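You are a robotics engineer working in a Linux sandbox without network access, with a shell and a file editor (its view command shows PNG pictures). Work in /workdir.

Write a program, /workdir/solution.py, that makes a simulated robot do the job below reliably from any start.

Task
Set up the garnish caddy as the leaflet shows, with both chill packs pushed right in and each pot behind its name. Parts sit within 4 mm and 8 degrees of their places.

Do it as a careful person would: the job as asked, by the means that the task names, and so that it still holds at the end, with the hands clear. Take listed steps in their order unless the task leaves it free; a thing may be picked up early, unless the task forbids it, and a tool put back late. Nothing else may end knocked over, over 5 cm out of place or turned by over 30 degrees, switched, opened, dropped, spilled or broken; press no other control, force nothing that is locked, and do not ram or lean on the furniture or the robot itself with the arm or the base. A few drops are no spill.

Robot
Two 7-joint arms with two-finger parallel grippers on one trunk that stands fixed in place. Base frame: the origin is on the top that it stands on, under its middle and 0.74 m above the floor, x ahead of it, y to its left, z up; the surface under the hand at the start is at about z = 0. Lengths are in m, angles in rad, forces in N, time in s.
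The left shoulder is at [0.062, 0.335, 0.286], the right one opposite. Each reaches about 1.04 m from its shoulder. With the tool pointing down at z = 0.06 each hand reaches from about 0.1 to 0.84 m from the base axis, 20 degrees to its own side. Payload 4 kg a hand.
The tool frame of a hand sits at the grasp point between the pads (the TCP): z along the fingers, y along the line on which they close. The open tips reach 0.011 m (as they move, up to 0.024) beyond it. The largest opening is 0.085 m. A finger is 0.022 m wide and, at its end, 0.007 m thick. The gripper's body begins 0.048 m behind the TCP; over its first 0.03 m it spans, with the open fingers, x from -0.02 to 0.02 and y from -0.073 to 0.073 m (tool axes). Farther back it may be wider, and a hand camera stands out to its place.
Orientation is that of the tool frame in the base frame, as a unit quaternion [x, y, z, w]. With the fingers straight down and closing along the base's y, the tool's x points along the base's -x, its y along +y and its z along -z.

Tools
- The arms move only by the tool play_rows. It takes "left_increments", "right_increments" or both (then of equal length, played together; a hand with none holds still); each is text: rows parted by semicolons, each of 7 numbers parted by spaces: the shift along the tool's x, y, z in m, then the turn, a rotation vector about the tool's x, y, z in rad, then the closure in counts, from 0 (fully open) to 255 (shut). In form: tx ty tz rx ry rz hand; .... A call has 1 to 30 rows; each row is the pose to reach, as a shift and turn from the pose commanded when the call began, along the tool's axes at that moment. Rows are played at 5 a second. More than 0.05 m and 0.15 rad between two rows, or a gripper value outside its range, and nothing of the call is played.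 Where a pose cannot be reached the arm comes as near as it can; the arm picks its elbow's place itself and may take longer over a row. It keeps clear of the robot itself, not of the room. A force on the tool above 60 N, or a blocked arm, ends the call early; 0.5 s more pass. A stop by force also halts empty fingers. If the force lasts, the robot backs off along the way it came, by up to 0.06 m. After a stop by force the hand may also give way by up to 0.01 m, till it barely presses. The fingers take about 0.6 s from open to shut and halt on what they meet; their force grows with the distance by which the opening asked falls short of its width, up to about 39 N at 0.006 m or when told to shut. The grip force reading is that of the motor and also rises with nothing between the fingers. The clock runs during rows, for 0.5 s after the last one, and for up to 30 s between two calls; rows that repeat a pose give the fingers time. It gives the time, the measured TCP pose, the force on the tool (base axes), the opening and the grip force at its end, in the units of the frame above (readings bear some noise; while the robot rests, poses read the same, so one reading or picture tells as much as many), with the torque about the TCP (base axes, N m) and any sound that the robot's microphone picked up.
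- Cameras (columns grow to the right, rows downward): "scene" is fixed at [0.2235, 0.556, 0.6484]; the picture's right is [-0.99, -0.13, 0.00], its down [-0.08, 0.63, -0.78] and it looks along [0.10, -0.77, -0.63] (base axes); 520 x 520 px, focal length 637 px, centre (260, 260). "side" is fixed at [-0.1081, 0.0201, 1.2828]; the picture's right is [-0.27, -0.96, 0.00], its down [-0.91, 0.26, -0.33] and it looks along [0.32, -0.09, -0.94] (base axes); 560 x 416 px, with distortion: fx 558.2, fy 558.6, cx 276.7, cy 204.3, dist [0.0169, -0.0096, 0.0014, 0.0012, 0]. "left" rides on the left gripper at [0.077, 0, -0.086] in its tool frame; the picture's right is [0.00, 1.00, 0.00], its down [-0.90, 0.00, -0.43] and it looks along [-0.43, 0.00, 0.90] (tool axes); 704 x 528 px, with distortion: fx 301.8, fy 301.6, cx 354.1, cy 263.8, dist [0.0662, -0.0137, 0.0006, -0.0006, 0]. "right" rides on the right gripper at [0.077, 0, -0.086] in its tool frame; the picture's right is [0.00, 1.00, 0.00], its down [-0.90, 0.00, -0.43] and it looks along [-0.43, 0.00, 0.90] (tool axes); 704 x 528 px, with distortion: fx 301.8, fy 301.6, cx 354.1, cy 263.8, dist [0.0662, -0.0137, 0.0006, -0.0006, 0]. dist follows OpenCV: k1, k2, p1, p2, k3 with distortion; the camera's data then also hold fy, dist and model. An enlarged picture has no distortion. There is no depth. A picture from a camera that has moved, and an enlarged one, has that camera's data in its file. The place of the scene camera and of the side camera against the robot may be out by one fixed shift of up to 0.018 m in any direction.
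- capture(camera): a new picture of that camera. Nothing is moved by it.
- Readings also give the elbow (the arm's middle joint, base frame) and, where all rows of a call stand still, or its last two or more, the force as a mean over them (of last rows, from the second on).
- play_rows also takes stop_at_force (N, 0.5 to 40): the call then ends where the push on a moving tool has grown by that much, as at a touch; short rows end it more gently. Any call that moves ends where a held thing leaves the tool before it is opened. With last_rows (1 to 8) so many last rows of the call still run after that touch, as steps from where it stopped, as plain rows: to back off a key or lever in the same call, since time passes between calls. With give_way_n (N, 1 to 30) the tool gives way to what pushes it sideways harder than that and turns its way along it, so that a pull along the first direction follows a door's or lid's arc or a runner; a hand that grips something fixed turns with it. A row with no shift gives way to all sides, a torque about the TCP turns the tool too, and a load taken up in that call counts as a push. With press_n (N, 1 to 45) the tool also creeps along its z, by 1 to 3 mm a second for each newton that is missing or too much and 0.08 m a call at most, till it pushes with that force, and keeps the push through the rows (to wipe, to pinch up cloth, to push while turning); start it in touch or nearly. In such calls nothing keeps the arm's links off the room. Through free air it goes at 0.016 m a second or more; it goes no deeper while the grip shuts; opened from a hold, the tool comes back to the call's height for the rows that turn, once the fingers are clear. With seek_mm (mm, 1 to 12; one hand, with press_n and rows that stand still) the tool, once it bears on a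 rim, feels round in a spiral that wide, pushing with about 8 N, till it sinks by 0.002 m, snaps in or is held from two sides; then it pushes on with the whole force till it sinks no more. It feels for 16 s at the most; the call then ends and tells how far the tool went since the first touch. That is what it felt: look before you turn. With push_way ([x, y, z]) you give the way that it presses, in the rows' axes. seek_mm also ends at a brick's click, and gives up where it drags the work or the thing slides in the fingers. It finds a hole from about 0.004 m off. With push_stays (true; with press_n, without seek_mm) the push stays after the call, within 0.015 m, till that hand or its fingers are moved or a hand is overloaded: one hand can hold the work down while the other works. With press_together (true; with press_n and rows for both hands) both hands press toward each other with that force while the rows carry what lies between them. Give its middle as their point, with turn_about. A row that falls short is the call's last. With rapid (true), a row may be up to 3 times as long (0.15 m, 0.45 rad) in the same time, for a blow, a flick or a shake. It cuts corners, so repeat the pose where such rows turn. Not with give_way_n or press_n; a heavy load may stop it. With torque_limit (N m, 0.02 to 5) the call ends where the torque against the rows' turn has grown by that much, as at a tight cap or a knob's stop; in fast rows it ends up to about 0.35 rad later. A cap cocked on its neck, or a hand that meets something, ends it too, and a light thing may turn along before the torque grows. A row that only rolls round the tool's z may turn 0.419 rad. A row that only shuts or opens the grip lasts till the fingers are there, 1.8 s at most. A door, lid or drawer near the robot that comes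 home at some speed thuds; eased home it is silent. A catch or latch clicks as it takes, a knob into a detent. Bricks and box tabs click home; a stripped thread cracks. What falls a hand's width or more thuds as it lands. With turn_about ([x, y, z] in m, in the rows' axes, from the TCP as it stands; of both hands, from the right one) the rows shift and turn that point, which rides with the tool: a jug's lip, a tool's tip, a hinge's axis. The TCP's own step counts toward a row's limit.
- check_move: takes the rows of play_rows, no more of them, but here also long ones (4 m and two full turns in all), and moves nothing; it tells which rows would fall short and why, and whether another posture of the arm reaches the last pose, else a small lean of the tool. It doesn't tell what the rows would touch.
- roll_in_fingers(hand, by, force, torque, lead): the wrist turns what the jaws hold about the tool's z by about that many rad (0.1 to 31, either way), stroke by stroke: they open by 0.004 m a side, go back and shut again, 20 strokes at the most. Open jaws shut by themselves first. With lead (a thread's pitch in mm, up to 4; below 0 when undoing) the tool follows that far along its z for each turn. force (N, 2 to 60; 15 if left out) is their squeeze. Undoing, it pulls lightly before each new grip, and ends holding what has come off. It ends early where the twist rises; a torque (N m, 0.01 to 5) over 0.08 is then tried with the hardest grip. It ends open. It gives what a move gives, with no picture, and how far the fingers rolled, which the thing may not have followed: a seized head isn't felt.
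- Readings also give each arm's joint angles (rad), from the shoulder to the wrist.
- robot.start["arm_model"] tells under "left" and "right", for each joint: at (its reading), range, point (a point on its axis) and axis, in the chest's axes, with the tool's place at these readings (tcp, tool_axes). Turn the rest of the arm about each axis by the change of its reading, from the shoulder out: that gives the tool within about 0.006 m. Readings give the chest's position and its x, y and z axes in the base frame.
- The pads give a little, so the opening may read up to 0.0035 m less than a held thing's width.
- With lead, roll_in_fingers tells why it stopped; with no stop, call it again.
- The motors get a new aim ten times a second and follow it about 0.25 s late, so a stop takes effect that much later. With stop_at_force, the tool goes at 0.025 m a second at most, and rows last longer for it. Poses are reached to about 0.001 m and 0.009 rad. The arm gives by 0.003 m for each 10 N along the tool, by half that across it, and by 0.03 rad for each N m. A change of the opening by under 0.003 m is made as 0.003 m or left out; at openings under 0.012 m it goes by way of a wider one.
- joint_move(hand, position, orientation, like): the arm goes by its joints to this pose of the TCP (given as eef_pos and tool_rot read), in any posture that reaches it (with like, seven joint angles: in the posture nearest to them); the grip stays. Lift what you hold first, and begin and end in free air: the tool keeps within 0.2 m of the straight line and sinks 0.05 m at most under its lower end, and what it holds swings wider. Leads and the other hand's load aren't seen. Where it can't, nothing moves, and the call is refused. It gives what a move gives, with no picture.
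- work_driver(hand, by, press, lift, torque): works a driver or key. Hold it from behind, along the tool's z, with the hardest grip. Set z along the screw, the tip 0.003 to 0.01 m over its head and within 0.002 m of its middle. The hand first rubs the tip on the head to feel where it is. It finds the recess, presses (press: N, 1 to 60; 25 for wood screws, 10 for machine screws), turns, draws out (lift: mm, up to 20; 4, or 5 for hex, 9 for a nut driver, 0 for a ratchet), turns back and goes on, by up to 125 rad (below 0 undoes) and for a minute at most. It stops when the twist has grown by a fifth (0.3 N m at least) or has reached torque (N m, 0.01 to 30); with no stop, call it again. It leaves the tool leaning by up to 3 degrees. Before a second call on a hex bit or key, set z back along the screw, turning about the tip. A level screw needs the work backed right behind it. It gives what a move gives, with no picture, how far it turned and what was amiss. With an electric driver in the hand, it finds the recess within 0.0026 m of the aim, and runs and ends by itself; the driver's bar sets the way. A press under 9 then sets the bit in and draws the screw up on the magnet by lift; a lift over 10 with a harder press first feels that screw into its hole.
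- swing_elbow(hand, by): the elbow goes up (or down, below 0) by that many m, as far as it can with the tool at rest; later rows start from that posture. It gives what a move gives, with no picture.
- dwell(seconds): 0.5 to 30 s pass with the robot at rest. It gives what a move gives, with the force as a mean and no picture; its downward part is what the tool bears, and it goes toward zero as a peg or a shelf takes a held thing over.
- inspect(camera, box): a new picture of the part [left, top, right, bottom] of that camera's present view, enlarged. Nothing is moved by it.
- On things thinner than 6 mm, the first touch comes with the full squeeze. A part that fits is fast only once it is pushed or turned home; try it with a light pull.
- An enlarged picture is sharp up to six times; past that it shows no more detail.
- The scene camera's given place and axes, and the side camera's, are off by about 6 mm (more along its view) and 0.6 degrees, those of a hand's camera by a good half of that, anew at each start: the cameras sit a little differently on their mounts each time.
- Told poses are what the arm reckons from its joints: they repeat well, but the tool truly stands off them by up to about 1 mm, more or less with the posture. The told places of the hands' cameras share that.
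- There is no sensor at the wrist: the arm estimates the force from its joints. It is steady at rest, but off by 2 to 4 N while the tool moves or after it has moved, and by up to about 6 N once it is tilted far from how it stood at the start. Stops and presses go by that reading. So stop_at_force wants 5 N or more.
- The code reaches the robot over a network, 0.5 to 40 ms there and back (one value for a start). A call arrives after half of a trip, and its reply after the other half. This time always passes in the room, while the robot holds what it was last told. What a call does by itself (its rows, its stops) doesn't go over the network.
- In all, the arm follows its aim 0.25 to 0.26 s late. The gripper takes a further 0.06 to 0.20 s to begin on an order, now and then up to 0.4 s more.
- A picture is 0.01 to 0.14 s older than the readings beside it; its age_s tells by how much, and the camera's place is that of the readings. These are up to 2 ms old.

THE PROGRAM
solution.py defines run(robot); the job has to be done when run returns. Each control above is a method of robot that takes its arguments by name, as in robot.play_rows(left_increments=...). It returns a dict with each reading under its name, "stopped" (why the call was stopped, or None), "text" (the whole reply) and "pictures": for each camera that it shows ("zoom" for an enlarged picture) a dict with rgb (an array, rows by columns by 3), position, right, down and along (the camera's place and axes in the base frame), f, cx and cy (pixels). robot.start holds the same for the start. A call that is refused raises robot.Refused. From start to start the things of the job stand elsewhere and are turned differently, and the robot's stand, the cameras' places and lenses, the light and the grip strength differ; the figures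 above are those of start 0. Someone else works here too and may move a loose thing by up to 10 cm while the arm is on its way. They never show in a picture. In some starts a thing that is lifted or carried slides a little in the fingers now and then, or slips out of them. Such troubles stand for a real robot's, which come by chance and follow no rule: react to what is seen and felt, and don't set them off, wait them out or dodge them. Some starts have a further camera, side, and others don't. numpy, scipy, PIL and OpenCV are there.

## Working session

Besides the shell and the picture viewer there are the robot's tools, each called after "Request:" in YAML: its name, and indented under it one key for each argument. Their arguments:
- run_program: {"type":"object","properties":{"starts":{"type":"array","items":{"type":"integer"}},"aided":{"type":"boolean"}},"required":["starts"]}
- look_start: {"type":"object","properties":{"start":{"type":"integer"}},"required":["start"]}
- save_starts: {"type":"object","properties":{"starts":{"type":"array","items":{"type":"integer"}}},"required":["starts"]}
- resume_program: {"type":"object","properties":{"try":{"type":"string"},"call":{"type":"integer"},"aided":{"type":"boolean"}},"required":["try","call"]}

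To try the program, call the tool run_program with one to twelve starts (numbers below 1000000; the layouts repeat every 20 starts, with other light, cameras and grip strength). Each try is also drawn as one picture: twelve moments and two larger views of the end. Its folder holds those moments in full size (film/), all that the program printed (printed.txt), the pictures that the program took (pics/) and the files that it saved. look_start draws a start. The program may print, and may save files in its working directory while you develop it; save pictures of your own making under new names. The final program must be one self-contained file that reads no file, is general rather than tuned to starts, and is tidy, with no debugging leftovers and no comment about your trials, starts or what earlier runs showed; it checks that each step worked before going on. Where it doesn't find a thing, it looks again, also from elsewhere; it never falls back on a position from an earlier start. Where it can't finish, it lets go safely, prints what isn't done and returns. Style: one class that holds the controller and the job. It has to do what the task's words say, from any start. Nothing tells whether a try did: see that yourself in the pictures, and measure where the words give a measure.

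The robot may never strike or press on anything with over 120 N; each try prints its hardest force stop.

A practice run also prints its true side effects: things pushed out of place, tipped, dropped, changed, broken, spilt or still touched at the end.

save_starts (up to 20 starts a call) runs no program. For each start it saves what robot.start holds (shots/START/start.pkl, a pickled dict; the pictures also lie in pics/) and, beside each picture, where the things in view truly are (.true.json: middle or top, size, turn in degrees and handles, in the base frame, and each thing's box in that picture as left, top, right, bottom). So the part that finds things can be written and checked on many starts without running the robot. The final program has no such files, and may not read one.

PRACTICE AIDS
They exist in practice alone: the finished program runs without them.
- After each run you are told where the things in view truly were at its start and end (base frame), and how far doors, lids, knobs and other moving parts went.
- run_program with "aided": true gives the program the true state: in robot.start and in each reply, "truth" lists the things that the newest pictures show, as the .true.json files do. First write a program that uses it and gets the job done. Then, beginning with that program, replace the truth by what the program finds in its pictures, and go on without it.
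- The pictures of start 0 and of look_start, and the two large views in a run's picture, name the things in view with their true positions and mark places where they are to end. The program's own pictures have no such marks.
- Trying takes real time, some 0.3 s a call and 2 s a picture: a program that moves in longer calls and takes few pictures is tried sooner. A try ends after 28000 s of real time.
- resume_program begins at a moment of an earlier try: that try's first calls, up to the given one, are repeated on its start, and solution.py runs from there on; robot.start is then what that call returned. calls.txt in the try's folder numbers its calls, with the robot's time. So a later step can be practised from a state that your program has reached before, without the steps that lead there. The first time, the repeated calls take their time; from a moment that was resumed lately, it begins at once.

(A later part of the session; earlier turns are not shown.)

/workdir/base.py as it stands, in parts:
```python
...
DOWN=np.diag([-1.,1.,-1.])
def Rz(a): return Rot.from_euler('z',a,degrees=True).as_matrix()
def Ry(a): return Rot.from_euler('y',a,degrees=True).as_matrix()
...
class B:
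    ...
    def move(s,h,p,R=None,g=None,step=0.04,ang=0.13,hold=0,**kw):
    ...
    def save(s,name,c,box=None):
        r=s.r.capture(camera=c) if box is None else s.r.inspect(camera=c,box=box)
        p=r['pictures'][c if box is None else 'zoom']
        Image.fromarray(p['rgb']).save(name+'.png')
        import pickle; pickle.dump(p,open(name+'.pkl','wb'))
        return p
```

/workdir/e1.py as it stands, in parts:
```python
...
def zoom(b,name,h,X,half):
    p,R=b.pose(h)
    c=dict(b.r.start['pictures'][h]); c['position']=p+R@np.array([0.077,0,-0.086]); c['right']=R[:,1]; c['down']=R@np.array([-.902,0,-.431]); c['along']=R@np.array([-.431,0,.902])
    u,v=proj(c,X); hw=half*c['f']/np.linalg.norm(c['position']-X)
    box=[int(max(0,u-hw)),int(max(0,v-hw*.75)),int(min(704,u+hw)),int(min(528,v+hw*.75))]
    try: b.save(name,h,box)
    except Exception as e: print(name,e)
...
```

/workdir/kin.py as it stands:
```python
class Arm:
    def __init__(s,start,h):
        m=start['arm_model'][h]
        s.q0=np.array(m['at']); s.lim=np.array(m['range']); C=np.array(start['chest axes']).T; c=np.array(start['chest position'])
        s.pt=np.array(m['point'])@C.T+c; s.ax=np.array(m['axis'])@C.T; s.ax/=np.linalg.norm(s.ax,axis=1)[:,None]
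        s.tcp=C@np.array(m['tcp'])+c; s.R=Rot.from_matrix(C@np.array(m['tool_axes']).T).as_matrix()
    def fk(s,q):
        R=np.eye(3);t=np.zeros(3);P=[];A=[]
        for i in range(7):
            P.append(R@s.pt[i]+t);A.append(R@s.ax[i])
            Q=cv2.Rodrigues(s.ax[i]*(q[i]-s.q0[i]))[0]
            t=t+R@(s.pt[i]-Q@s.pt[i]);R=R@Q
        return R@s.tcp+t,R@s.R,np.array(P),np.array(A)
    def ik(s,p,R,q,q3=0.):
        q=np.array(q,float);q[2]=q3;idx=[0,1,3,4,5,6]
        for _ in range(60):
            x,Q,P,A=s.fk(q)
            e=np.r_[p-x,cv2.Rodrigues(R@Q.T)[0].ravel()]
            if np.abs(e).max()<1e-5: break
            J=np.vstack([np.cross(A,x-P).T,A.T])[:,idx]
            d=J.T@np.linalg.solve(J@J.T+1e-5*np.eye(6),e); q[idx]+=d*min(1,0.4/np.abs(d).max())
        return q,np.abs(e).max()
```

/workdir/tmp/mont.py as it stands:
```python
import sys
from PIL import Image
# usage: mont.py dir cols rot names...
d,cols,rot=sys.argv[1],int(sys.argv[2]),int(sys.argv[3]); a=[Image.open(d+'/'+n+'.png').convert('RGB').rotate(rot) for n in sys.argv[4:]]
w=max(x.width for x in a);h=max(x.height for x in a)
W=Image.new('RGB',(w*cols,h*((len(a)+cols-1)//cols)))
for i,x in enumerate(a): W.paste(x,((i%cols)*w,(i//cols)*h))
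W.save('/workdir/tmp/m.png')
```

```bash
cd /workdir; cat > e3.py <<'E'
def run(robot):
    b=B(robot)
    A={h:Arm(robot.start,h) for h in('left','right')}
    import io,contextlib
    def jm(h,p,yaw,q3=0):
        R=Rz(yaw)@DOWN; sg=1 if h=='right' else -1
        hd=np.arctan2(p[1]+0.335*sg,p[0]-0.06)
        q,e=A[h].ik(np.array(p),R,[sg*hd,0.3,0,1.7,0,1.1,np.pi+sg*(np.radians(yaw)-hd)],q3)
        b.last=robot.joint_move(hand=h,position=list(p),orientation=Rot.from_matrix(R).as_quat().tolist(),like=q.tolist())
    def mv(h,p,yaw,tilt=0,g=None,hold=0):
        with contextlib.redirect_stdout(io.StringIO()): b.move(h,p,Rz(yaw)@Ry(tilt)@DOWN,g=g,hold=hold)
        if b.last['stopped']: print(b.last['stopped'])
    n=[0]
    def shot(h,*targets):
        b.save(f'v{n[0]:02d}',h)
        for k,(X,half) in enumerate(targets): zoom(b,f'v{n[0]:02d}z{k}',h,X,half)
        n[0]+=1
    jm('left',[0.3,0.33,0.3],90)
    jm('right',[0.36,-0.095,0.25],0); shot('right')
    C=[([0.36,-0.095+d,0.06],0.075) for d in(0.07,-0.02,-0.11)]
    for yaw in (0,-90,-180,-270):
        mv('right',[0.36,-0.095,0.17],yaw); shot('right',*C)
    mv('right',[0.36,-0.095,0.17],-180)
    mv('right',[0.30,-0.12,0.13],0,-25); shot('right',*[([0.327,-0.095+d,0.03],0.06) for d in(0.08,0,-0.09)])
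    mv('right',[0.33,-0.19,0.17],0); shot('right',([0.25,-0.161,0.06],0.04),([0.36,-0.232,0.04],0.05))
    mv('right',[0.46,-0.085,0.17],0); shot('right',([0.467,-0.085,0.06],0.04),([0.467,-0.01,0.05],0.07),([0.467,-0.16,0.05],0.07))
    mv('right',[0.45,-0.19,0.15],-90); shot('right',([0.467,-0.085,0.06],0.04),([0.467,-0.16,0.05],0.07))
    mv('right',[0.38,-0.25,0.14],-90); shot('right',([0.36,-0.232,0.04],0.05),([0.393,-0.3,0.028],0.07))
    mv('right',[0.38,-0.33,0.13],-180); shot('right',([0.393,-0.334,0.028],0.08),([0.275,-0.332,0.028],0.08))
    mv('right',[0.38,-0.33,0.13],-20); shot('right',([0.393,-0.334,0.028],0.08),([0.275,-0.332,0.028],0.08))
    mv('right',[0.3,-0.33,0.3],-90)
    for i,g in enumerate((0,110,200,255)):
        mv('left',[0.33,0.3,0.25],90,g=g,hold=4); b.save(f'g{i}','left'); b.save(f'gs{i}','scene',None); print(g,b.last['left_width'])
    mv('left',[0.33,0.15,0.25],90,g=0); shot('left')
    mv('left',[0.45,0.125,0.15],90); shot('left',([0.45,0.125,0.055],0.07))
    mv('left',[0.45,0.125,0.15],0); shot('left',([0.45,0.125,0.055],0.07))
    mv('left',[0.33,0.1,0.16],0); shot('left',([0.335,0.145,0.06],0.05),([0.33,0.067,0.06],0.05),([0.257,0.042,0.06],0.05),([0.243,0.145,0.06],0.05))
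    mv('left',[0.25,0.1,0.16],180); shot('left',([0.335,0.145,0.06],0.05),([0.33,0.067,0.06],0.05),([0.257,0.042,0.06],0.05),([0.243,0.145,0.06],0.05))
E
sed -n '1,/^def run/p' e1.py | head -n -1 > z.py; cat base.py kin.py z.py e3.py > solution.py
```

```text
(no output)
```

Request:
run_program:
  starts: [0]

```text
start 0: the program ran to its end; ended at 85 s after 87 calls; force stops 0; side effects: none; picture: runs/006_start0/film.png
truly, at the start (base frame, m): chill pack middle [0.275, -0.332, 0.02], turned -94.0 degrees; chill pack middle [0.393, -0.334, 0.02], turned -86.0 degrees; divider middle [0.415, 0.125, 0.039], turned 0.0 degrees; divider middle [0.45, 0.125, 0.039], turned 0.0 degrees; divider middle [0.485, 0.125, 0.039], turned 0.0 degrees; cherry pot middle [0.335, 0.145, 0.037], turned -80.0 degrees; olive pot middle [0.257, 0.042, 0.037], turned -56.0 degrees; lemon pot middle [0.243, 0.145, 0.037], turned -85.0 degrees; onion pot middle [0.33, 0.067, 0.037], turned -98.0 degrees; clear hood middle [0.467, -0.085, 0.042], turned -88.0 degrees; pick cup middle [0.25, -0.161, 0.046], turned 166.0 degrees; caddy leaflet middle [0.625, -0.105, 0.133], turned -90.0 degrees; garnish caddy middle [0.36, -0.118, 0.04], turned -90.0 degrees; grey prep board middle [0.355, -0.105, 0.006], turned -90.0 degrees; divider block middle [0.45, 0.125, 0.022], turned -90.0 degrees
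truly, at the end (base frame, m): chill pack middle [0.275, -0.332, 0.02], turned -94.0 degrees; chill pack middle [0.393, -0.334, 0.02], turned -86.0 degrees; divider middle [0.415, 0.125, 0.039], turned 0.0 degrees; divider middle [0.45, 0.125, 0.039], turned 0.0 degrees; divider middle [0.485, 0.125, 0.039], turned 0.0 degrees; cherry pot middle [0.335, 0.145, 0.037], turned -80.0 degrees; olive pot middle [0.257, 0.042, 0.037], turned -56.0 degrees; lemon pot middle [0.243, 0.145, 0.037], turned -85.0 degrees; onion pot middle [0.33, 0.067, 0.037], turned -98.0 degrees; clear hood middle [0.467, -0.085, 0.042], turned -88.0 degrees; pick cup middle [0.25, -0.161, 0.046], turned 166.0 degrees; divider block middle [0.45, 0.125, 0.022], turned -90.0 degrees; garnish caddy middle [0.36, -0.118, 0.04], turned -90.0 degrees; grey prep board middle [0.355, -0.105, 0.006], turned -90.0 degrees; caddy leaflet middle [0.625, -0.105, 0.133], turned -90.0 degrees
0 0.0853
110 0.0484
200 0.0185
255 0.0
```

```bash
cd /workdir; python3 tmp/mont.py runs/006_start0 3 0 v00 v02 v07 v08 v13 v15 g1 g2 g3; ls runs/006_start0/*.png | xargs -n1 basename | tr '\n' ' '
```

```text
film.png g0.png g1.png g2.png g3.png gs0.png gs1.png gs2.png gs3.png v00.png v01.png v01z0.png v01z1.png v01z2.png v02.png v02z0.png v02z1.png v02z2.png v03.png v03z0.png v03z1.png v03z2.png v04.png v04z0.png v04z1.png v04z2.png v05.png v05z0.png v05z1.png v05z2.png v06.png v06z0.png v06z1.png v07.png v07z0.png v07z1.png v07z2.png v08.png v08z0.png v08z1.png v09.png v09z0.png v09z1.png v10.png v10z0.png v10z1.png v11.png v11z0.png v11z1.png v12.png v13.png v13z0.png v14.png v14z0.png v15.png v15z0.png v15z1.png v15z2.png v15z3.png v16.png v16z0.png v16z1.png v16z2.png v16z3.png 
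```

View /workdir/tmp/m.png

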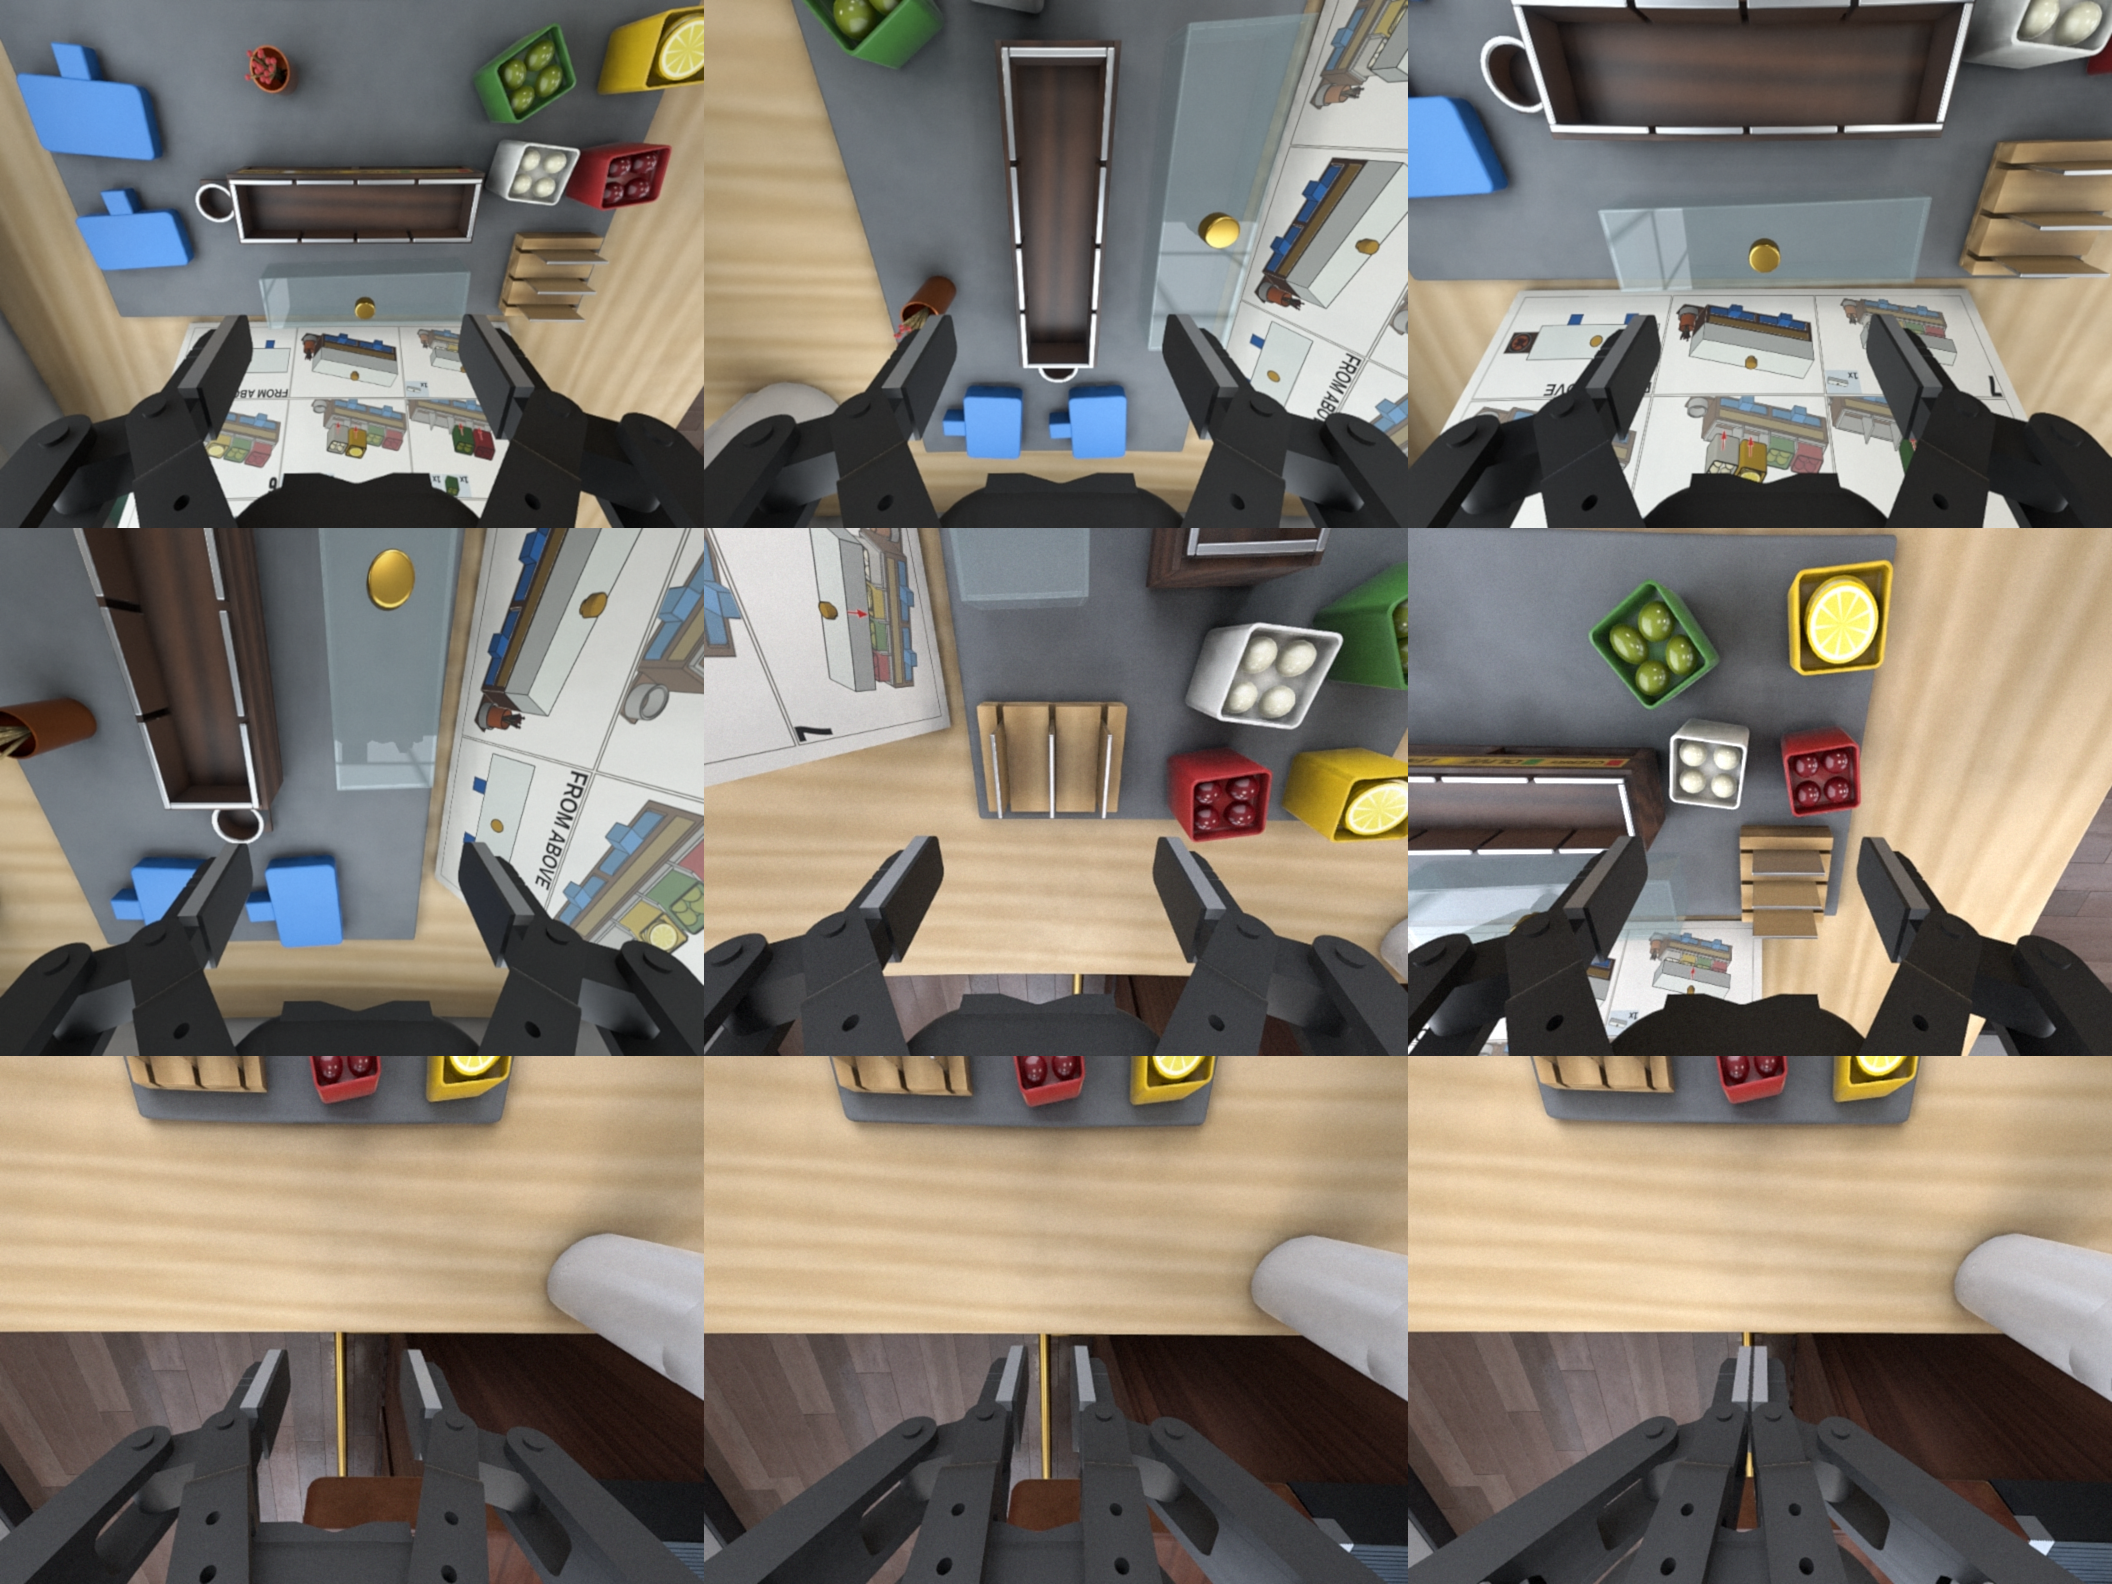

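```bash
cd /workdir; cat > tmp/geo.py <<'E'
import pickle,numpy as np,cv2
from scipy.spatial.transform import Rotation as Rot
from scipy.optimize import least_squares
from scipy.ndimage import map_coordinates,gaussian_filter1d
from PIL import Image
D='/workdir/runs/006_start0/'
class V:
    def __init__(s,n,d=D):
        p=pickle.load(open(d+n+'.pkl','rb')); s.n=n; s.rgb=p['rgb'].astype(np.float32)
        s.R0=Rot.from_matrix(np.column_stack([p['right'],p['down'],p['along']])).as_matrix(); s.p0=p['position']
        s.f=np.array([p['f'],p.get('fy',p['f'])]); s.c=np.array([p['cx'],p['cy']]); s.k=p.get('dist',np.zeros(5)); s.zoom='dist' not in p
    def cam(s,m): return s.R0@Rot.from_rotvec(m[3:6]).as_matrix(), s.p0+s.R0@m[:3]
    def proj(s,X,m,off=(-.5,-.5)):
        R,p=s.cam(m); c=(X-p)@R; x,y=c[...,0]/c[...,2],c[...,1]/c[...,2]; k=s.k; r2=x*x+y*y; f=1+k[0]*r2+k[1]*r2*r2
        return np.stack([x*f+2*k[2]*x*y+k[3]*(r2+2*x*x),y*f+k[2]*(r2+2*y*y)+2*k[3]*x*y],-1)*s.f+s.c+off[s.zoom]
    def sample(s,uv): return cv2.remap(s.rgb,uv[...,0].astype(np.float32),uv[...,1].astype(np.float32),cv2.INTER_LINEAR)
    def ortho(s,m,o,a,b,na,nb):
        i,j=np.meshgrid(np.arange(na)-na//2,np.arange(nb)-nb//2)
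        return s.sample(s.proj(np.array(o)+i[...,None]*np.array(a)+j[...,None]*np.array(b),m)).astype(np.uint8)
def seg(a,b,n,out):
    t=(np.arange(n)+.5)/n; P=np.array(a)+t[:,None]*(np.array(b)-np.array(a)); return P,np.tile(out,(n,1))
def rim(g):
    a,b,t,pitch,s,ai,z=g; E=[]
    for sv in(-1,1):
        ends=[-a,-pitch-s,-pitch+s,-s,s,pitch-s,pitch+s,a]
        for k in range(4):
            u0,u1=ends[2*k],ends[2*k+1]
            E.append(seg([u0+.004,sv*b,z],[u1-.004,sv*b,z],10,[0,sv,0])); E.append(seg([u0+.004,sv*(b-t),z],[u1-.004,sv*(b-t),z],10,[0,-sv,0]))
            E.append(seg([u0,sv*(b-t*.3),z],[u0,sv*(b-t*.7),z],3,[-1,0,0])); E.append(seg([u1,sv*(b-t*.3),z],[u1,sv*(b-t*.7),z],3,[1,0,0]))
        E.append(seg([sv*a,-.02,z],[sv*a,.02,z],12,[sv,0,0])); E.append(seg([sv*ai,-.02,z],[sv*ai,.02,z],12,[-sv,0,0]))
    return np.vstack([e[0] for e in E]),np.vstack([e[1] for e in E])
def place(P,x): return P@Rot.from_euler('z',x[2]).as_matrix().T+[x[0],x[1],.012]
def measure(v,m,P,N,rng):
    t=np.linspace(-rng,rng,41); uv=v.proj(P[:,None]+t[:,None]*N[:,None],m)
    I=v.sample(uv).mean(-1); g=-gaussian_filter1d(I,1.5,axis=1,order=1)
    k=g[:,1:-1].argmax(1)+1; i=np.arange(len(P)); a,b,c=g[i,k-1],g[i,k],g[i,k+1]
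    d=t[k]+np.clip(.5*(a-c)/(a-2*b+c-1e-9),-1,1)*(t[1]-t[0])
    q=v.proj(P+d[:,None]*N,m); T=np.cross(N,[0,0,1]); tt=v.proj(P+d[:,None]*N+T*1e-4,m)-q; n=np.stack([-tt[:,1],tt[:,0]],1); n/=np.linalg.norm(n,axis=1)[:,None]
    h,w=v.rgb.shape[:2]; ok=(uv.min(1)>2).all(1)&(uv.max(1)<[w-3,h-3]).all(1)&(b/(t[1]-t[0])>40/0.001)
    sc=np.linalg.norm(P-v.p0,axis=1)/v.f[0]
    return ok,q,n*sc[:,None]*1000
if __name__=='__main__':
  for names in (['v00','v01','v02','v03','v04','v06'],[f'v0{i}z{k}' for i in(1,2,3,4) for k in range(3)]+['v06z1']):
    Vs=[V(n) for n in names]
    x=np.r_[np.zeros(6),.36,-.095,-np.pi/2,.110,.029,.003,.054,.002,.107,.056]
    for it,rng in enumerate([.006,.005,.004,.003,.002,.002,.0015,.0015,.001]):
        P,N=rim(x[9:]); M=[measure(v,x[:6],place(P,x[6:9]),place(N,[0,0,x[8]])*[1,1,0],rng) for v in Vs]
        free=np.arange(9) if it<3 else np.arange(15)
        def res(y):
            z=x.copy(); z[free]=y; P=place(rim(z[9:])[0],z[6:9])
            return np.concatenate([((v.proj(P,z[:6])-q)*n).sum(1)[ok] for v,(ok,q,n) in zip(Vs,M)])
        r=least_squares(res,x[free],loss='cauchy',f_scale=rng*200,x_scale=1e-3); x[free]=r.x
    print((x*1000).round(2),np.degrees(x[8]),len(r.fun),np.median(np.abs(r.fun)))
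    np.save('/workdir/tmp/xr.npy',x)
E
python3 tmp/geo.py; python3 - <<'E'
import pickle,numpy as np
from scipy.spatial.transform import Rotation as Rot
for i in range(0,20,4):
  s=pickle.load(open(f'/workdir/shots/{i}/start.pkl','rb'))
  for h in('left','right'):
    p=s['pictures'][h];R=Rot.from_quat(s[h+'_tool_rot']).as_matrix()
    print(i,h,(R.T@(p['position']-s[h+'_eef_pos'])).round(4),(R.T@p['along']).round(4),(R.T@p['right']).round(4),p['cx'],p['cy'],p['dist'][:2])
E
```

```text
[-7.60000e-01  3.60000e-01 -6.37000e+00 -4.57000e+00  1.56000e+00
 -1.60000e+00  3.59380e+02 -9.52800e+01 -1.56666e+03  1.10470e+02
  2.93000e+01  3.60000e+00  5.40300e+01  1.94000e+00  1.06340e+02
  5.60000e+01] -89.7627359197711 1492 0.22000267047855215
[-3.30000e-01  2.70000e-01 -5.00000e+00 -4.24000e+00 -3.20000e-01
  2.89000e+00  3.59540e+02 -9.53000e+01 -1.57153e+03  1.09660e+02
  2.90500e+01  3.46000e+00  5.36200e+01  2.11000e+00  1.05840e+02
  5.60000e+01] -90.04200468908718 1365 0.07109656917778773
0 left [ 0.0753 -0.0007 -0.0873] [-4.312e-01  1.000e-04  9.023e-01] [ 1.e-04  1.e+00 -1.e-04] 354.1 263.8 [ 0.0662 -0.0137]
0 right [ 0.0777 -0.0005 -0.0843] [-4.307e-01  2.000e-04  9.025e-01] [-6.e-04  1.e+00 -6.e-04] 354.1 263.8 [ 0.0662 -0.0137]
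4 left [ 0.0767 -0.0015 -0.0871] [-4.289e-01 -1.000e-04  9.033e-01] [4.e-04 1.e+00 3.e-04] 354.1 263.8 [ 0.0662 -0.0137]
4 right [ 0.0774  0.0004 -0.0847] [-4.287e-01  2.000e-04  9.035e-01] [ 6.e-04  1.e+00 -0.e+00] 354.1 263.8 [ 0.0662 -0.0137]
8 left [ 0.0772  0.0017 -0.0872] [-4.294e-01 -5.000e-04  9.031e-01] [-1.e-03  1.e+00  1.e-04] 354.1 263.8 [ 0.0662 -0.0137]
8 right [ 0.0758 -0.0008 -0.0847] [-4.292e-01 -9.000e-04  9.031e-01] [-2.1e-03  1.0e+00 -1.0e-04] 354.1 263.8 [ 0.0662 -0.0137]
12 left [ 0.0769 -0.0018 -0.0874] [-4.302e-01  6.000e-04  9.027e-01] [-4.e-04  1.e+00 -9.e-04] 354.1 263.8 [ 0.0662 -0.0137]
12 right [ 0.0779  0.0006 -0.0845] [-4.314e-01  1.000e-04  9.022e-01] [6.e-04 1.e+00 2.e-04] 354.1 263.8 [ 0.0662 -0.0137]
16 left [ 0.0762 -0.0013 -0.087 ] [-0.4295 -0.0011  0.9031] [-1.1e-03  1.0e+00  7.0e-04] 354.1 263.8 [ 0.0662 -0.0137]
16 right [ 0.0778  0.0002 -0.0844] [-0.4304 -0.0015  0.9027] [-0.0011  1.      0.0011] 354.1 263.8 [ 0.0662 -0.0137]
```

```bash
cd /workdir/tmp; cat > orth.py <<'E'
from geo import *
x=np.load('xr.npy'); m=x[:6]; cx,cy=x[6:8]
def grid(im,step,res,gain=1):
    im=np.clip(im.astype(float)*gain,0,255).astype(np.uint8); h,w=im.shape[:2]
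    for k in range(-60,61):
        a=int(round(w//2+k*step/res)); b=int(round(h//2+k*step/res))
        if 0<=a<w: cv2.line(im,(a,0),(a,10),(255,255,0),1); cv2.line(im,(a,h-10),(a,h),(255,255,0),1); im[::6,a]=(255,255,0); k%2 or cv2.putText(im,str(int(k*step)),(a+1,22),0,.4,(255,255,0))
        if 0<=b<h: im[b,::6]=(255,255,0); k%2 or cv2.putText(im,str(int(k*step)),(2,b-2),0,.4,(255,255,0))
    return im
r=.125e-3
def o(n,c,a,b,gain=1,res=r,mm=None): return grid(V(n).ortho(m if mm is None else mm,c,np.array(a)*res,np.array(b)*res,660,520),5,res*1e3,gain)
if __name__=='__main__':
  ims=[o('v05z0',[cx-.0335,cy+.08,.037],[0,-1,0],[0,0,-1],2.2),o('v05z1',[cx-.0335,cy,.037],[0,-1,0],[0,0,-1],2.2),o('v05z2',[cx-.0335,cy-.1,.037],[0,-1,0],[0,0,-1],2.2),
   o('v09z0',[cx,cy-.135,.034],[0,-1,0],[-1,0,0]),o('v06z0',[.25,-.161,.058],[0,-1,0],[-1,0,0]),o('v10z0',[.393,-.334,.028],[.0698,-.9976,0],[-.9976,-.0698,0],1,.2e-3)]
  Image.fromarray(np.vstack([np.hstack(ims[:3]),np.hstack(ims[3:])])).save('m.png')
E
python3 orth.py
```

```text
(no output)
```

View /workdir/tmp/m.png

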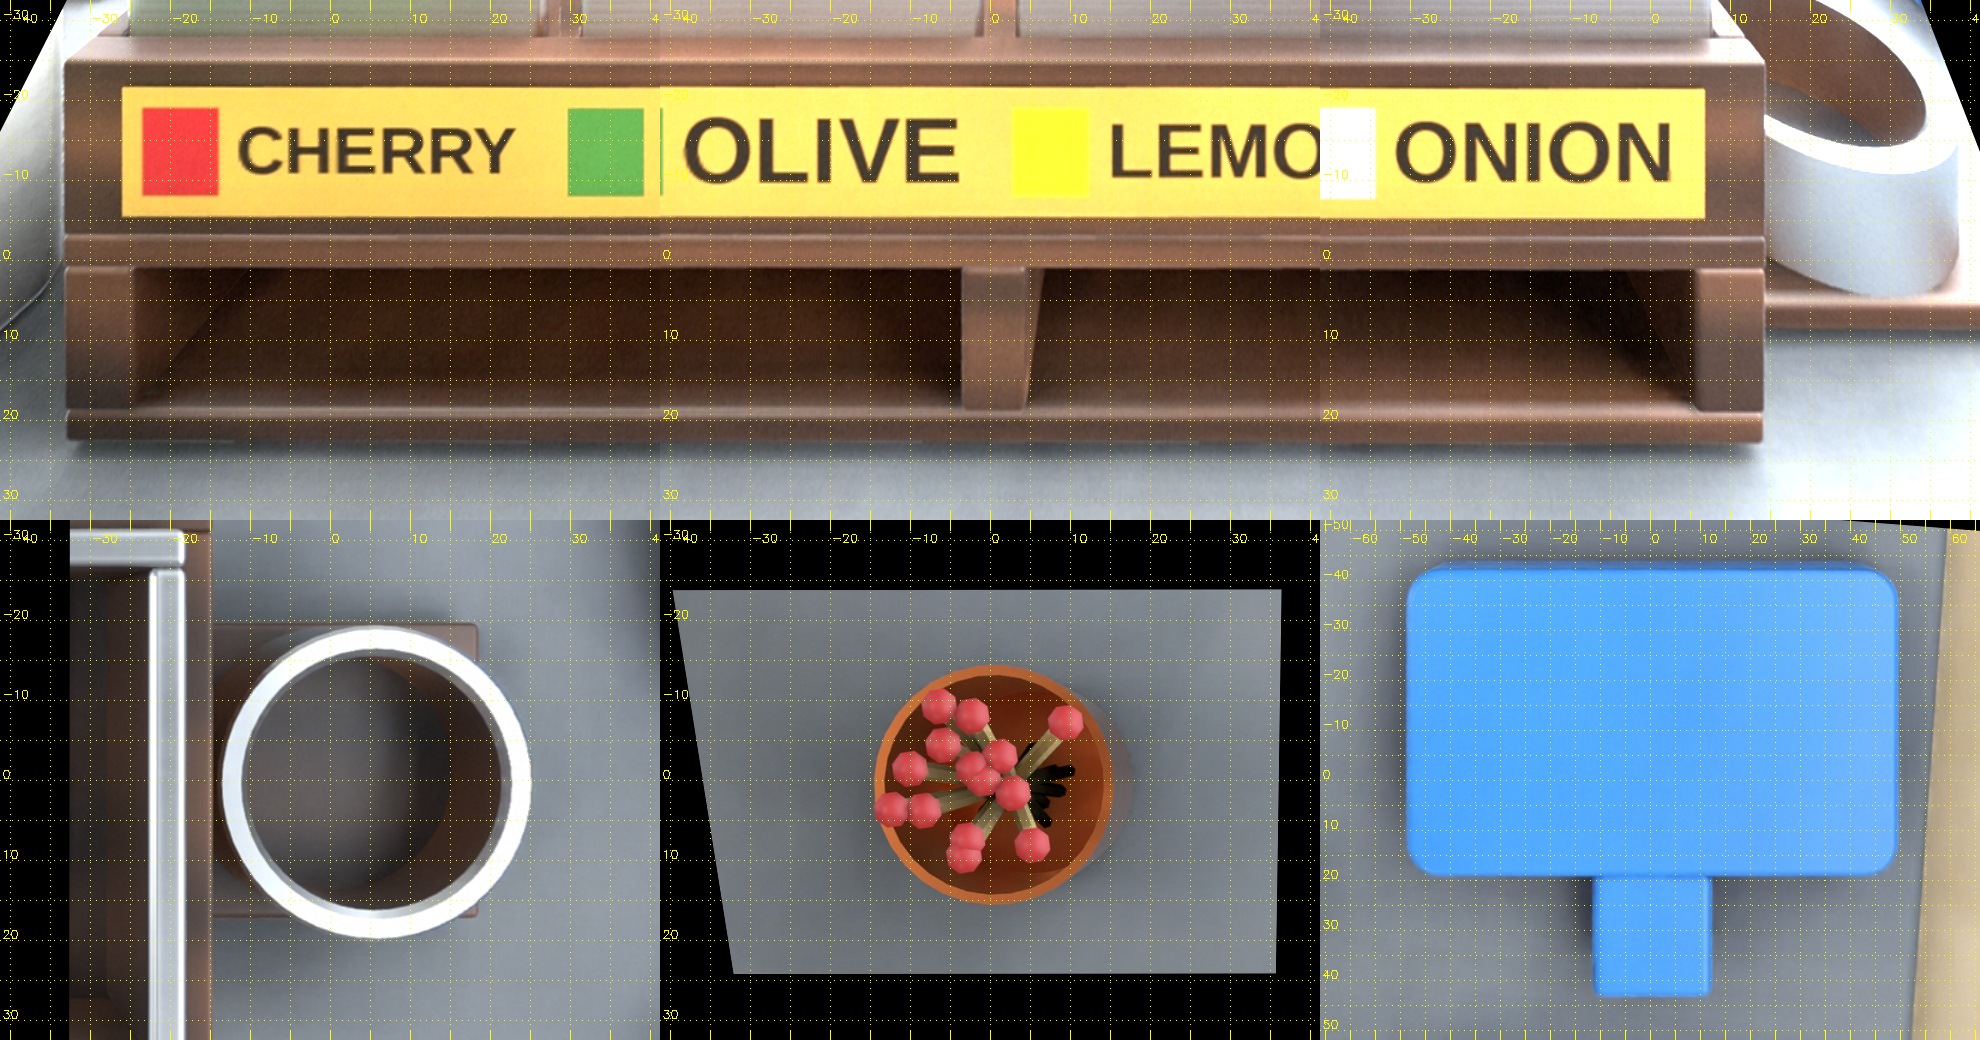

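```bash
cd /workdir/tmp; cat > cal2.py <<'E'
from geo import *
x0=np.load('xr.npy')
sets={'all':[f'v0{i}z{k}' for i in(1,2,3,4,5) for k in range(3)]+['v06z1','v08z1','v09z0'],'norm':['v00','v01','v02','v03','v04','v05','v06','v07','v08','v09']}
for nm,names in sets.items():
  for free in ([0,1,2,3,4,5,6,7,8],[0,1,2,3,4,5,6,7,8,15],[0,1,2,3,4,5,6,7,8,15,16],list(range(17))):
    Vs=[V(n) for n in names]; F=[v.f.copy() for v in Vs]
    x=np.r_[x0,0]
    for it,rng in enumerate([.003,.002,.002,.0015,.0015,.001]):
        P,N=rim(x[9:16]); M=[measure(v,x[:6],place(P,x[6:9]),place(N,[0,0,x[8]])*[1,1,0],rng) for v in Vs]
        def res(y,split=False):
            z=x.copy(); z[free]=y; P=place(rim(z[9:16])[0],z[6:9])
            for v,f in zip(Vs,F): v.f=f*(1+z[16])
            L=[((v.proj(P,z[:6])-q)*n).sum(1)[ok] for v,(ok,q,n) in zip(Vs,M)]
            return L if split else np.concatenate(L)
        r=least_squares(res,x[free],loss='cauchy',f_scale=rng*200,x_scale=1e-3); x[free]=r.x
    np.set_printoptions(suppress=True,linewidth=200)
    print(nm,(x*1000).round(2),round(np.degrees(x[8]),2),len(r.fun),np.median(np.abs(r.fun)).round(3))
    print('   ',[round(float(np.median(np.abs(l))),2) if len(l) else None for l in res(r.x,True)])
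E
python3 cal2.py
```

```text
all [   -0.04     0.56    -5.02    -3.02    -1.9      6.36   359.53   -95.31 -1575.27   109.66    29.05     3.46    53.62     2.11   105.84    56.       0.  ] -90.26 1531 0.077
    [0.08, 0.08, 0.05, 0.05, 0.06, 0.06, 0.07, 0.04, 0.05, 0.14, 0.08, 0.04, 0.22, 0.46, 0.39, 0.21, None, 0.14]
all [   -0.35    -0.37    -3.75    -4.49    -0.14     2.11   359.54   -95.31 -1570.73   109.66    29.05     3.46    53.62     2.11   105.84    54.61     0.  ] -90.0 1534 0.078
    [0.05, 0.1, 0.05, 0.06, 0.06, 0.07, 0.08, 0.06, 0.08, 0.16, 0.12, 0.06, 0.19, 0.21, 0.08, 0.1, None, 0.06]
all [   -0.34    -0.24    -3.22    -3.85    -0.17     2.22   359.54   -95.31 -1570.82   109.66    29.05     3.46    53.62     2.11   105.84    54.64    -2.83] -90.0 1534 0.077
    [0.05, 0.1, 0.06, 0.06, 0.05, 0.06, 0.08, 0.06, 0.07, 0.16, 0.11, 0.08, 0.2, 0.21, 0.08, 0.1, None, 0.07]
all [   -0.35    -0.04    -3.21    -3.21    -0.15     2.29   359.54   -95.3  -1570.88   109.74    29.08     3.48    53.68     2.11   105.96    54.76    -4.39] -90.0 1533 0.077
    [0.07, 0.1, 0.05, 0.06, 0.06, 0.06, 0.08, 0.05, 0.05, 0.16, 0.1, 0.07, 0.23, 0.2, 0.09, 0.07, None, 0.06]
norm [   -0.05     0.24    -5.22    -4.74    -1.61     3.02   359.46   -95.39 -1572.03   109.66    29.05     3.46    53.62     2.11   105.84    56.       0.  ] -90.07 2100 0.261
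    [0.34, 0.26, 0.17, 0.17, 0.37, 0.36, 0.32, 0.21, 0.25, 0.15]
norm [    0.08    -0.45    -3.89    -4.94    -2.18     2.71   359.48   -95.38 -1572.15   109.66    29.05     3.46    53.62     2.11   105.84    54.62     0.  ] -90.08 2105 0.244
    [0.33, 0.25, 0.17, 0.19, 0.36, 0.28, 0.28, 0.21, 0.24, 0.14]
norm [    0.04    -0.56    -3.95    -5.4     -2.08     2.77   359.48   -95.36 -1572.04   109.66    29.05     3.46    53.62     2.11   105.84    54.59     0.46] -90.07 2103 0.243
    [0.37, 0.24, 0.17, 0.18, 0.34, 0.26, 0.32, 0.2, 0.22, 0.14]
norm [    0.09    -0.23    -3.58    -4.6     -2.05     2.35   359.42   -95.35 -1571.84   110.01    29.2      3.62    53.81     1.97   105.97    54.91    -5.05] -90.06 2109 0.229
    [0.33, 0.22, 0.2, 0.2, 0.31, 0.23, 0.23, 0.17, 0.16, 0.28]
```

```bash
cd /workdir/tmp; cat > reg.py <<'E'
from geo import *
m=np.zeros(6)
for n,z in [('v01','v01z0'),('v01','v01z1'),('v01','v01z2'),('v02','v02z0'),('v02','v02z1'),('v06','v06z0'),('v07','v07z0'),('v15','v15z0'),('v15','v15z1'),('v15','v15z2'),('v15','v15z3'),('v13','v13z0')]:
    a,b=V(n),V(z); h,w=b.rgb.shape[:2]
    j,i=np.mgrid[10:h-10:2,10:w-10:2]; ray=np.stack([(i+.5-b.c[0])/b.f[0],(j+.5-b.c[1])/b.f[1],np.ones_like(i)],-1)@b.R0.T+b.p0
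    uv=a.proj(ray,m); k=b.f[0]/a.f[0]
    B=cv2.GaussianBlur(b.rgb.mean(2),(0,0),k*.8)[j,i]; A=a.rgb.mean(2)
    def res(y): return (map_coordinates(A,[uv[...,1]+y[1],uv[...,0]+y[0]],order=3)*y[2]+y[3]-B).ravel()
    r=least_squares(res,[0,0,1,0.],diff_step=None,loss='soft_l1',f_scale=5)
    print(n,z,uv.mean((0,1)).round(),round(k,2),r.x.round(2),b.rgb.shape)
E
python3 reg.py
```

```text
v01 v01z0 [452. 242.] 3.44 [-1.06 -0.51  1.07  8.32] (525, 704, 3)
v01 v01z1 [324. 243.] 3.32 [-1.13 -0.2   1.05  7.01] (525, 704, 3)
v01 v01z2 [194. 242.] 3.72 [-1.29  0.02  1.01  4.17] (525, 704, 3)
v02 v02z0 [353. 132.] 3.08 [-0.28  0.22  1.06  8.25] (525, 704, 3)
v02 v02z1 [353. 268.] 3.38 [-0.2   0.01  1.04  9.86] (525, 704, 3)
v06 v06z0 [403. 110.] 5.86 [-0.03  0.56  0.92  8.76] (525, 704, 3)
v07 v07z0 [355. 252.] 6.18 [-0.11 -0.    0.99  0.19] (525, 704, 3)
v15 v15z0 [419. 254.] 4.82 [ 0.48 -0.46  1.03  1.54] (525, 704, 3)
v15 v15z1 [303. 247.] 4.74 [0.26 0.01 1.03 7.64] (525, 704, 3)
v15 v15z2 [247. 125.] 4.59 [ 0.33 -0.04  0.91  3.73] (525, 704, 3)
v15 v15z3 [438.  96.] 4.56 [ 0.48 -0.    0.95  9.95] (525, 704, 3)
v13 v13z0 [353. 250.] 3.27 [ 0.12  0.17  1.08 15.85] (525, 704, 3)
```

```bash
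cd /workdir/tmp; cat > orth2.py <<'E'
from orth import *
m=np.array([-0.35,-0.37,-3.75,-4.49,-0.14,2.11])*1e-3; Z=-.0008
def circ(names,c,z,r0,r1,free):
    Vs=[V(n) for n in names]; x=np.array([c[0],c[1],z,r0,r1]); a=np.linspace(0,2*np.pi,60,endpoint=False); U=np.stack([np.cos(a),np.sin(a),0*a],1)
    f=lambda x:np.vstack([U*x[3],U*x[4]])+x[:3]; N=np.vstack([U,-U])
    import geo
    for rng in(.003,.002,.0015,.001,.001):
        M=[measure(v,m,f(x),N,rng) for v in Vs]
        def res(y):
            z=x.copy(); z[free]=y
            return np.concatenate([((v.proj(f(z),m)-q)*n).sum(1)[ok] for v,(ok,q,n) in zip(Vs,M)])
        r=least_squares(res,x[free],loss='cauchy',f_scale=rng*200,x_scale=1e-3); x[free]=r.x
    print((x*1e3).round(2),len(r.fun),np.median(abs(r.fun)))
circ(['v09z0','v06z1','v05z2','v01z2','v03z2','v04z2'],(.3595,-.232),.037,.019,.0165,[0,1,2,3,4])
c,s=np.cos(np.radians(2)),np.sin(np.radians(2)); U=[s,-c,0];W=[-c,-s,0]
ims=[o('v07z1',np.array([.467,-.085,.05+Z])-np.array(U)*.09,U,W,1.3,.16e-3,m),o('v07z2',np.array([.467,-.085,.05+Z])+np.array(U)*.09,U,W,1.3,.16e-3,m),o('v08z1',np.array([.467,-.085,.05+Z])+np.array(U)*.09,U,W,1.3,.16e-3,m),
 o('v07z0',[.467,-.085,.071+Z],U,W,1,.08e-3,m),o('v08z0',[.467,-.085,.071+Z],U,W,1,.08e-3,m),o('v02z0',[.3595,-.0953+.0536,.0596+Z],[0,-1,0],[-1,0,0],2,.14e-3,m),
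 o('v13z0',[.45,.125,.061+Z],[0,-1,0],[-1,0,0],1,.16e-3,m*0+[0,0,0,0,0,0]),o('v15z1',[.33,.067,.062+Z],[0,-1,0],[-1,0,0],1,.125e-3,m*0),o('v01z1',[.3595,-.0953,.0596+Z],[0,-1,0],[-1,0,0],2.5,.14e-3,m)]
Image.fromarray(np.vstack([np.hstack(ims[:3]),np.hstack(ims[3:6]),np.hstack(ims[6:])])).save('m.png')
E
python3 orth2.py
```

```text
[ 359.39 -235.19   35.09   19.06   16.63] 568 0.08175701505443167
```

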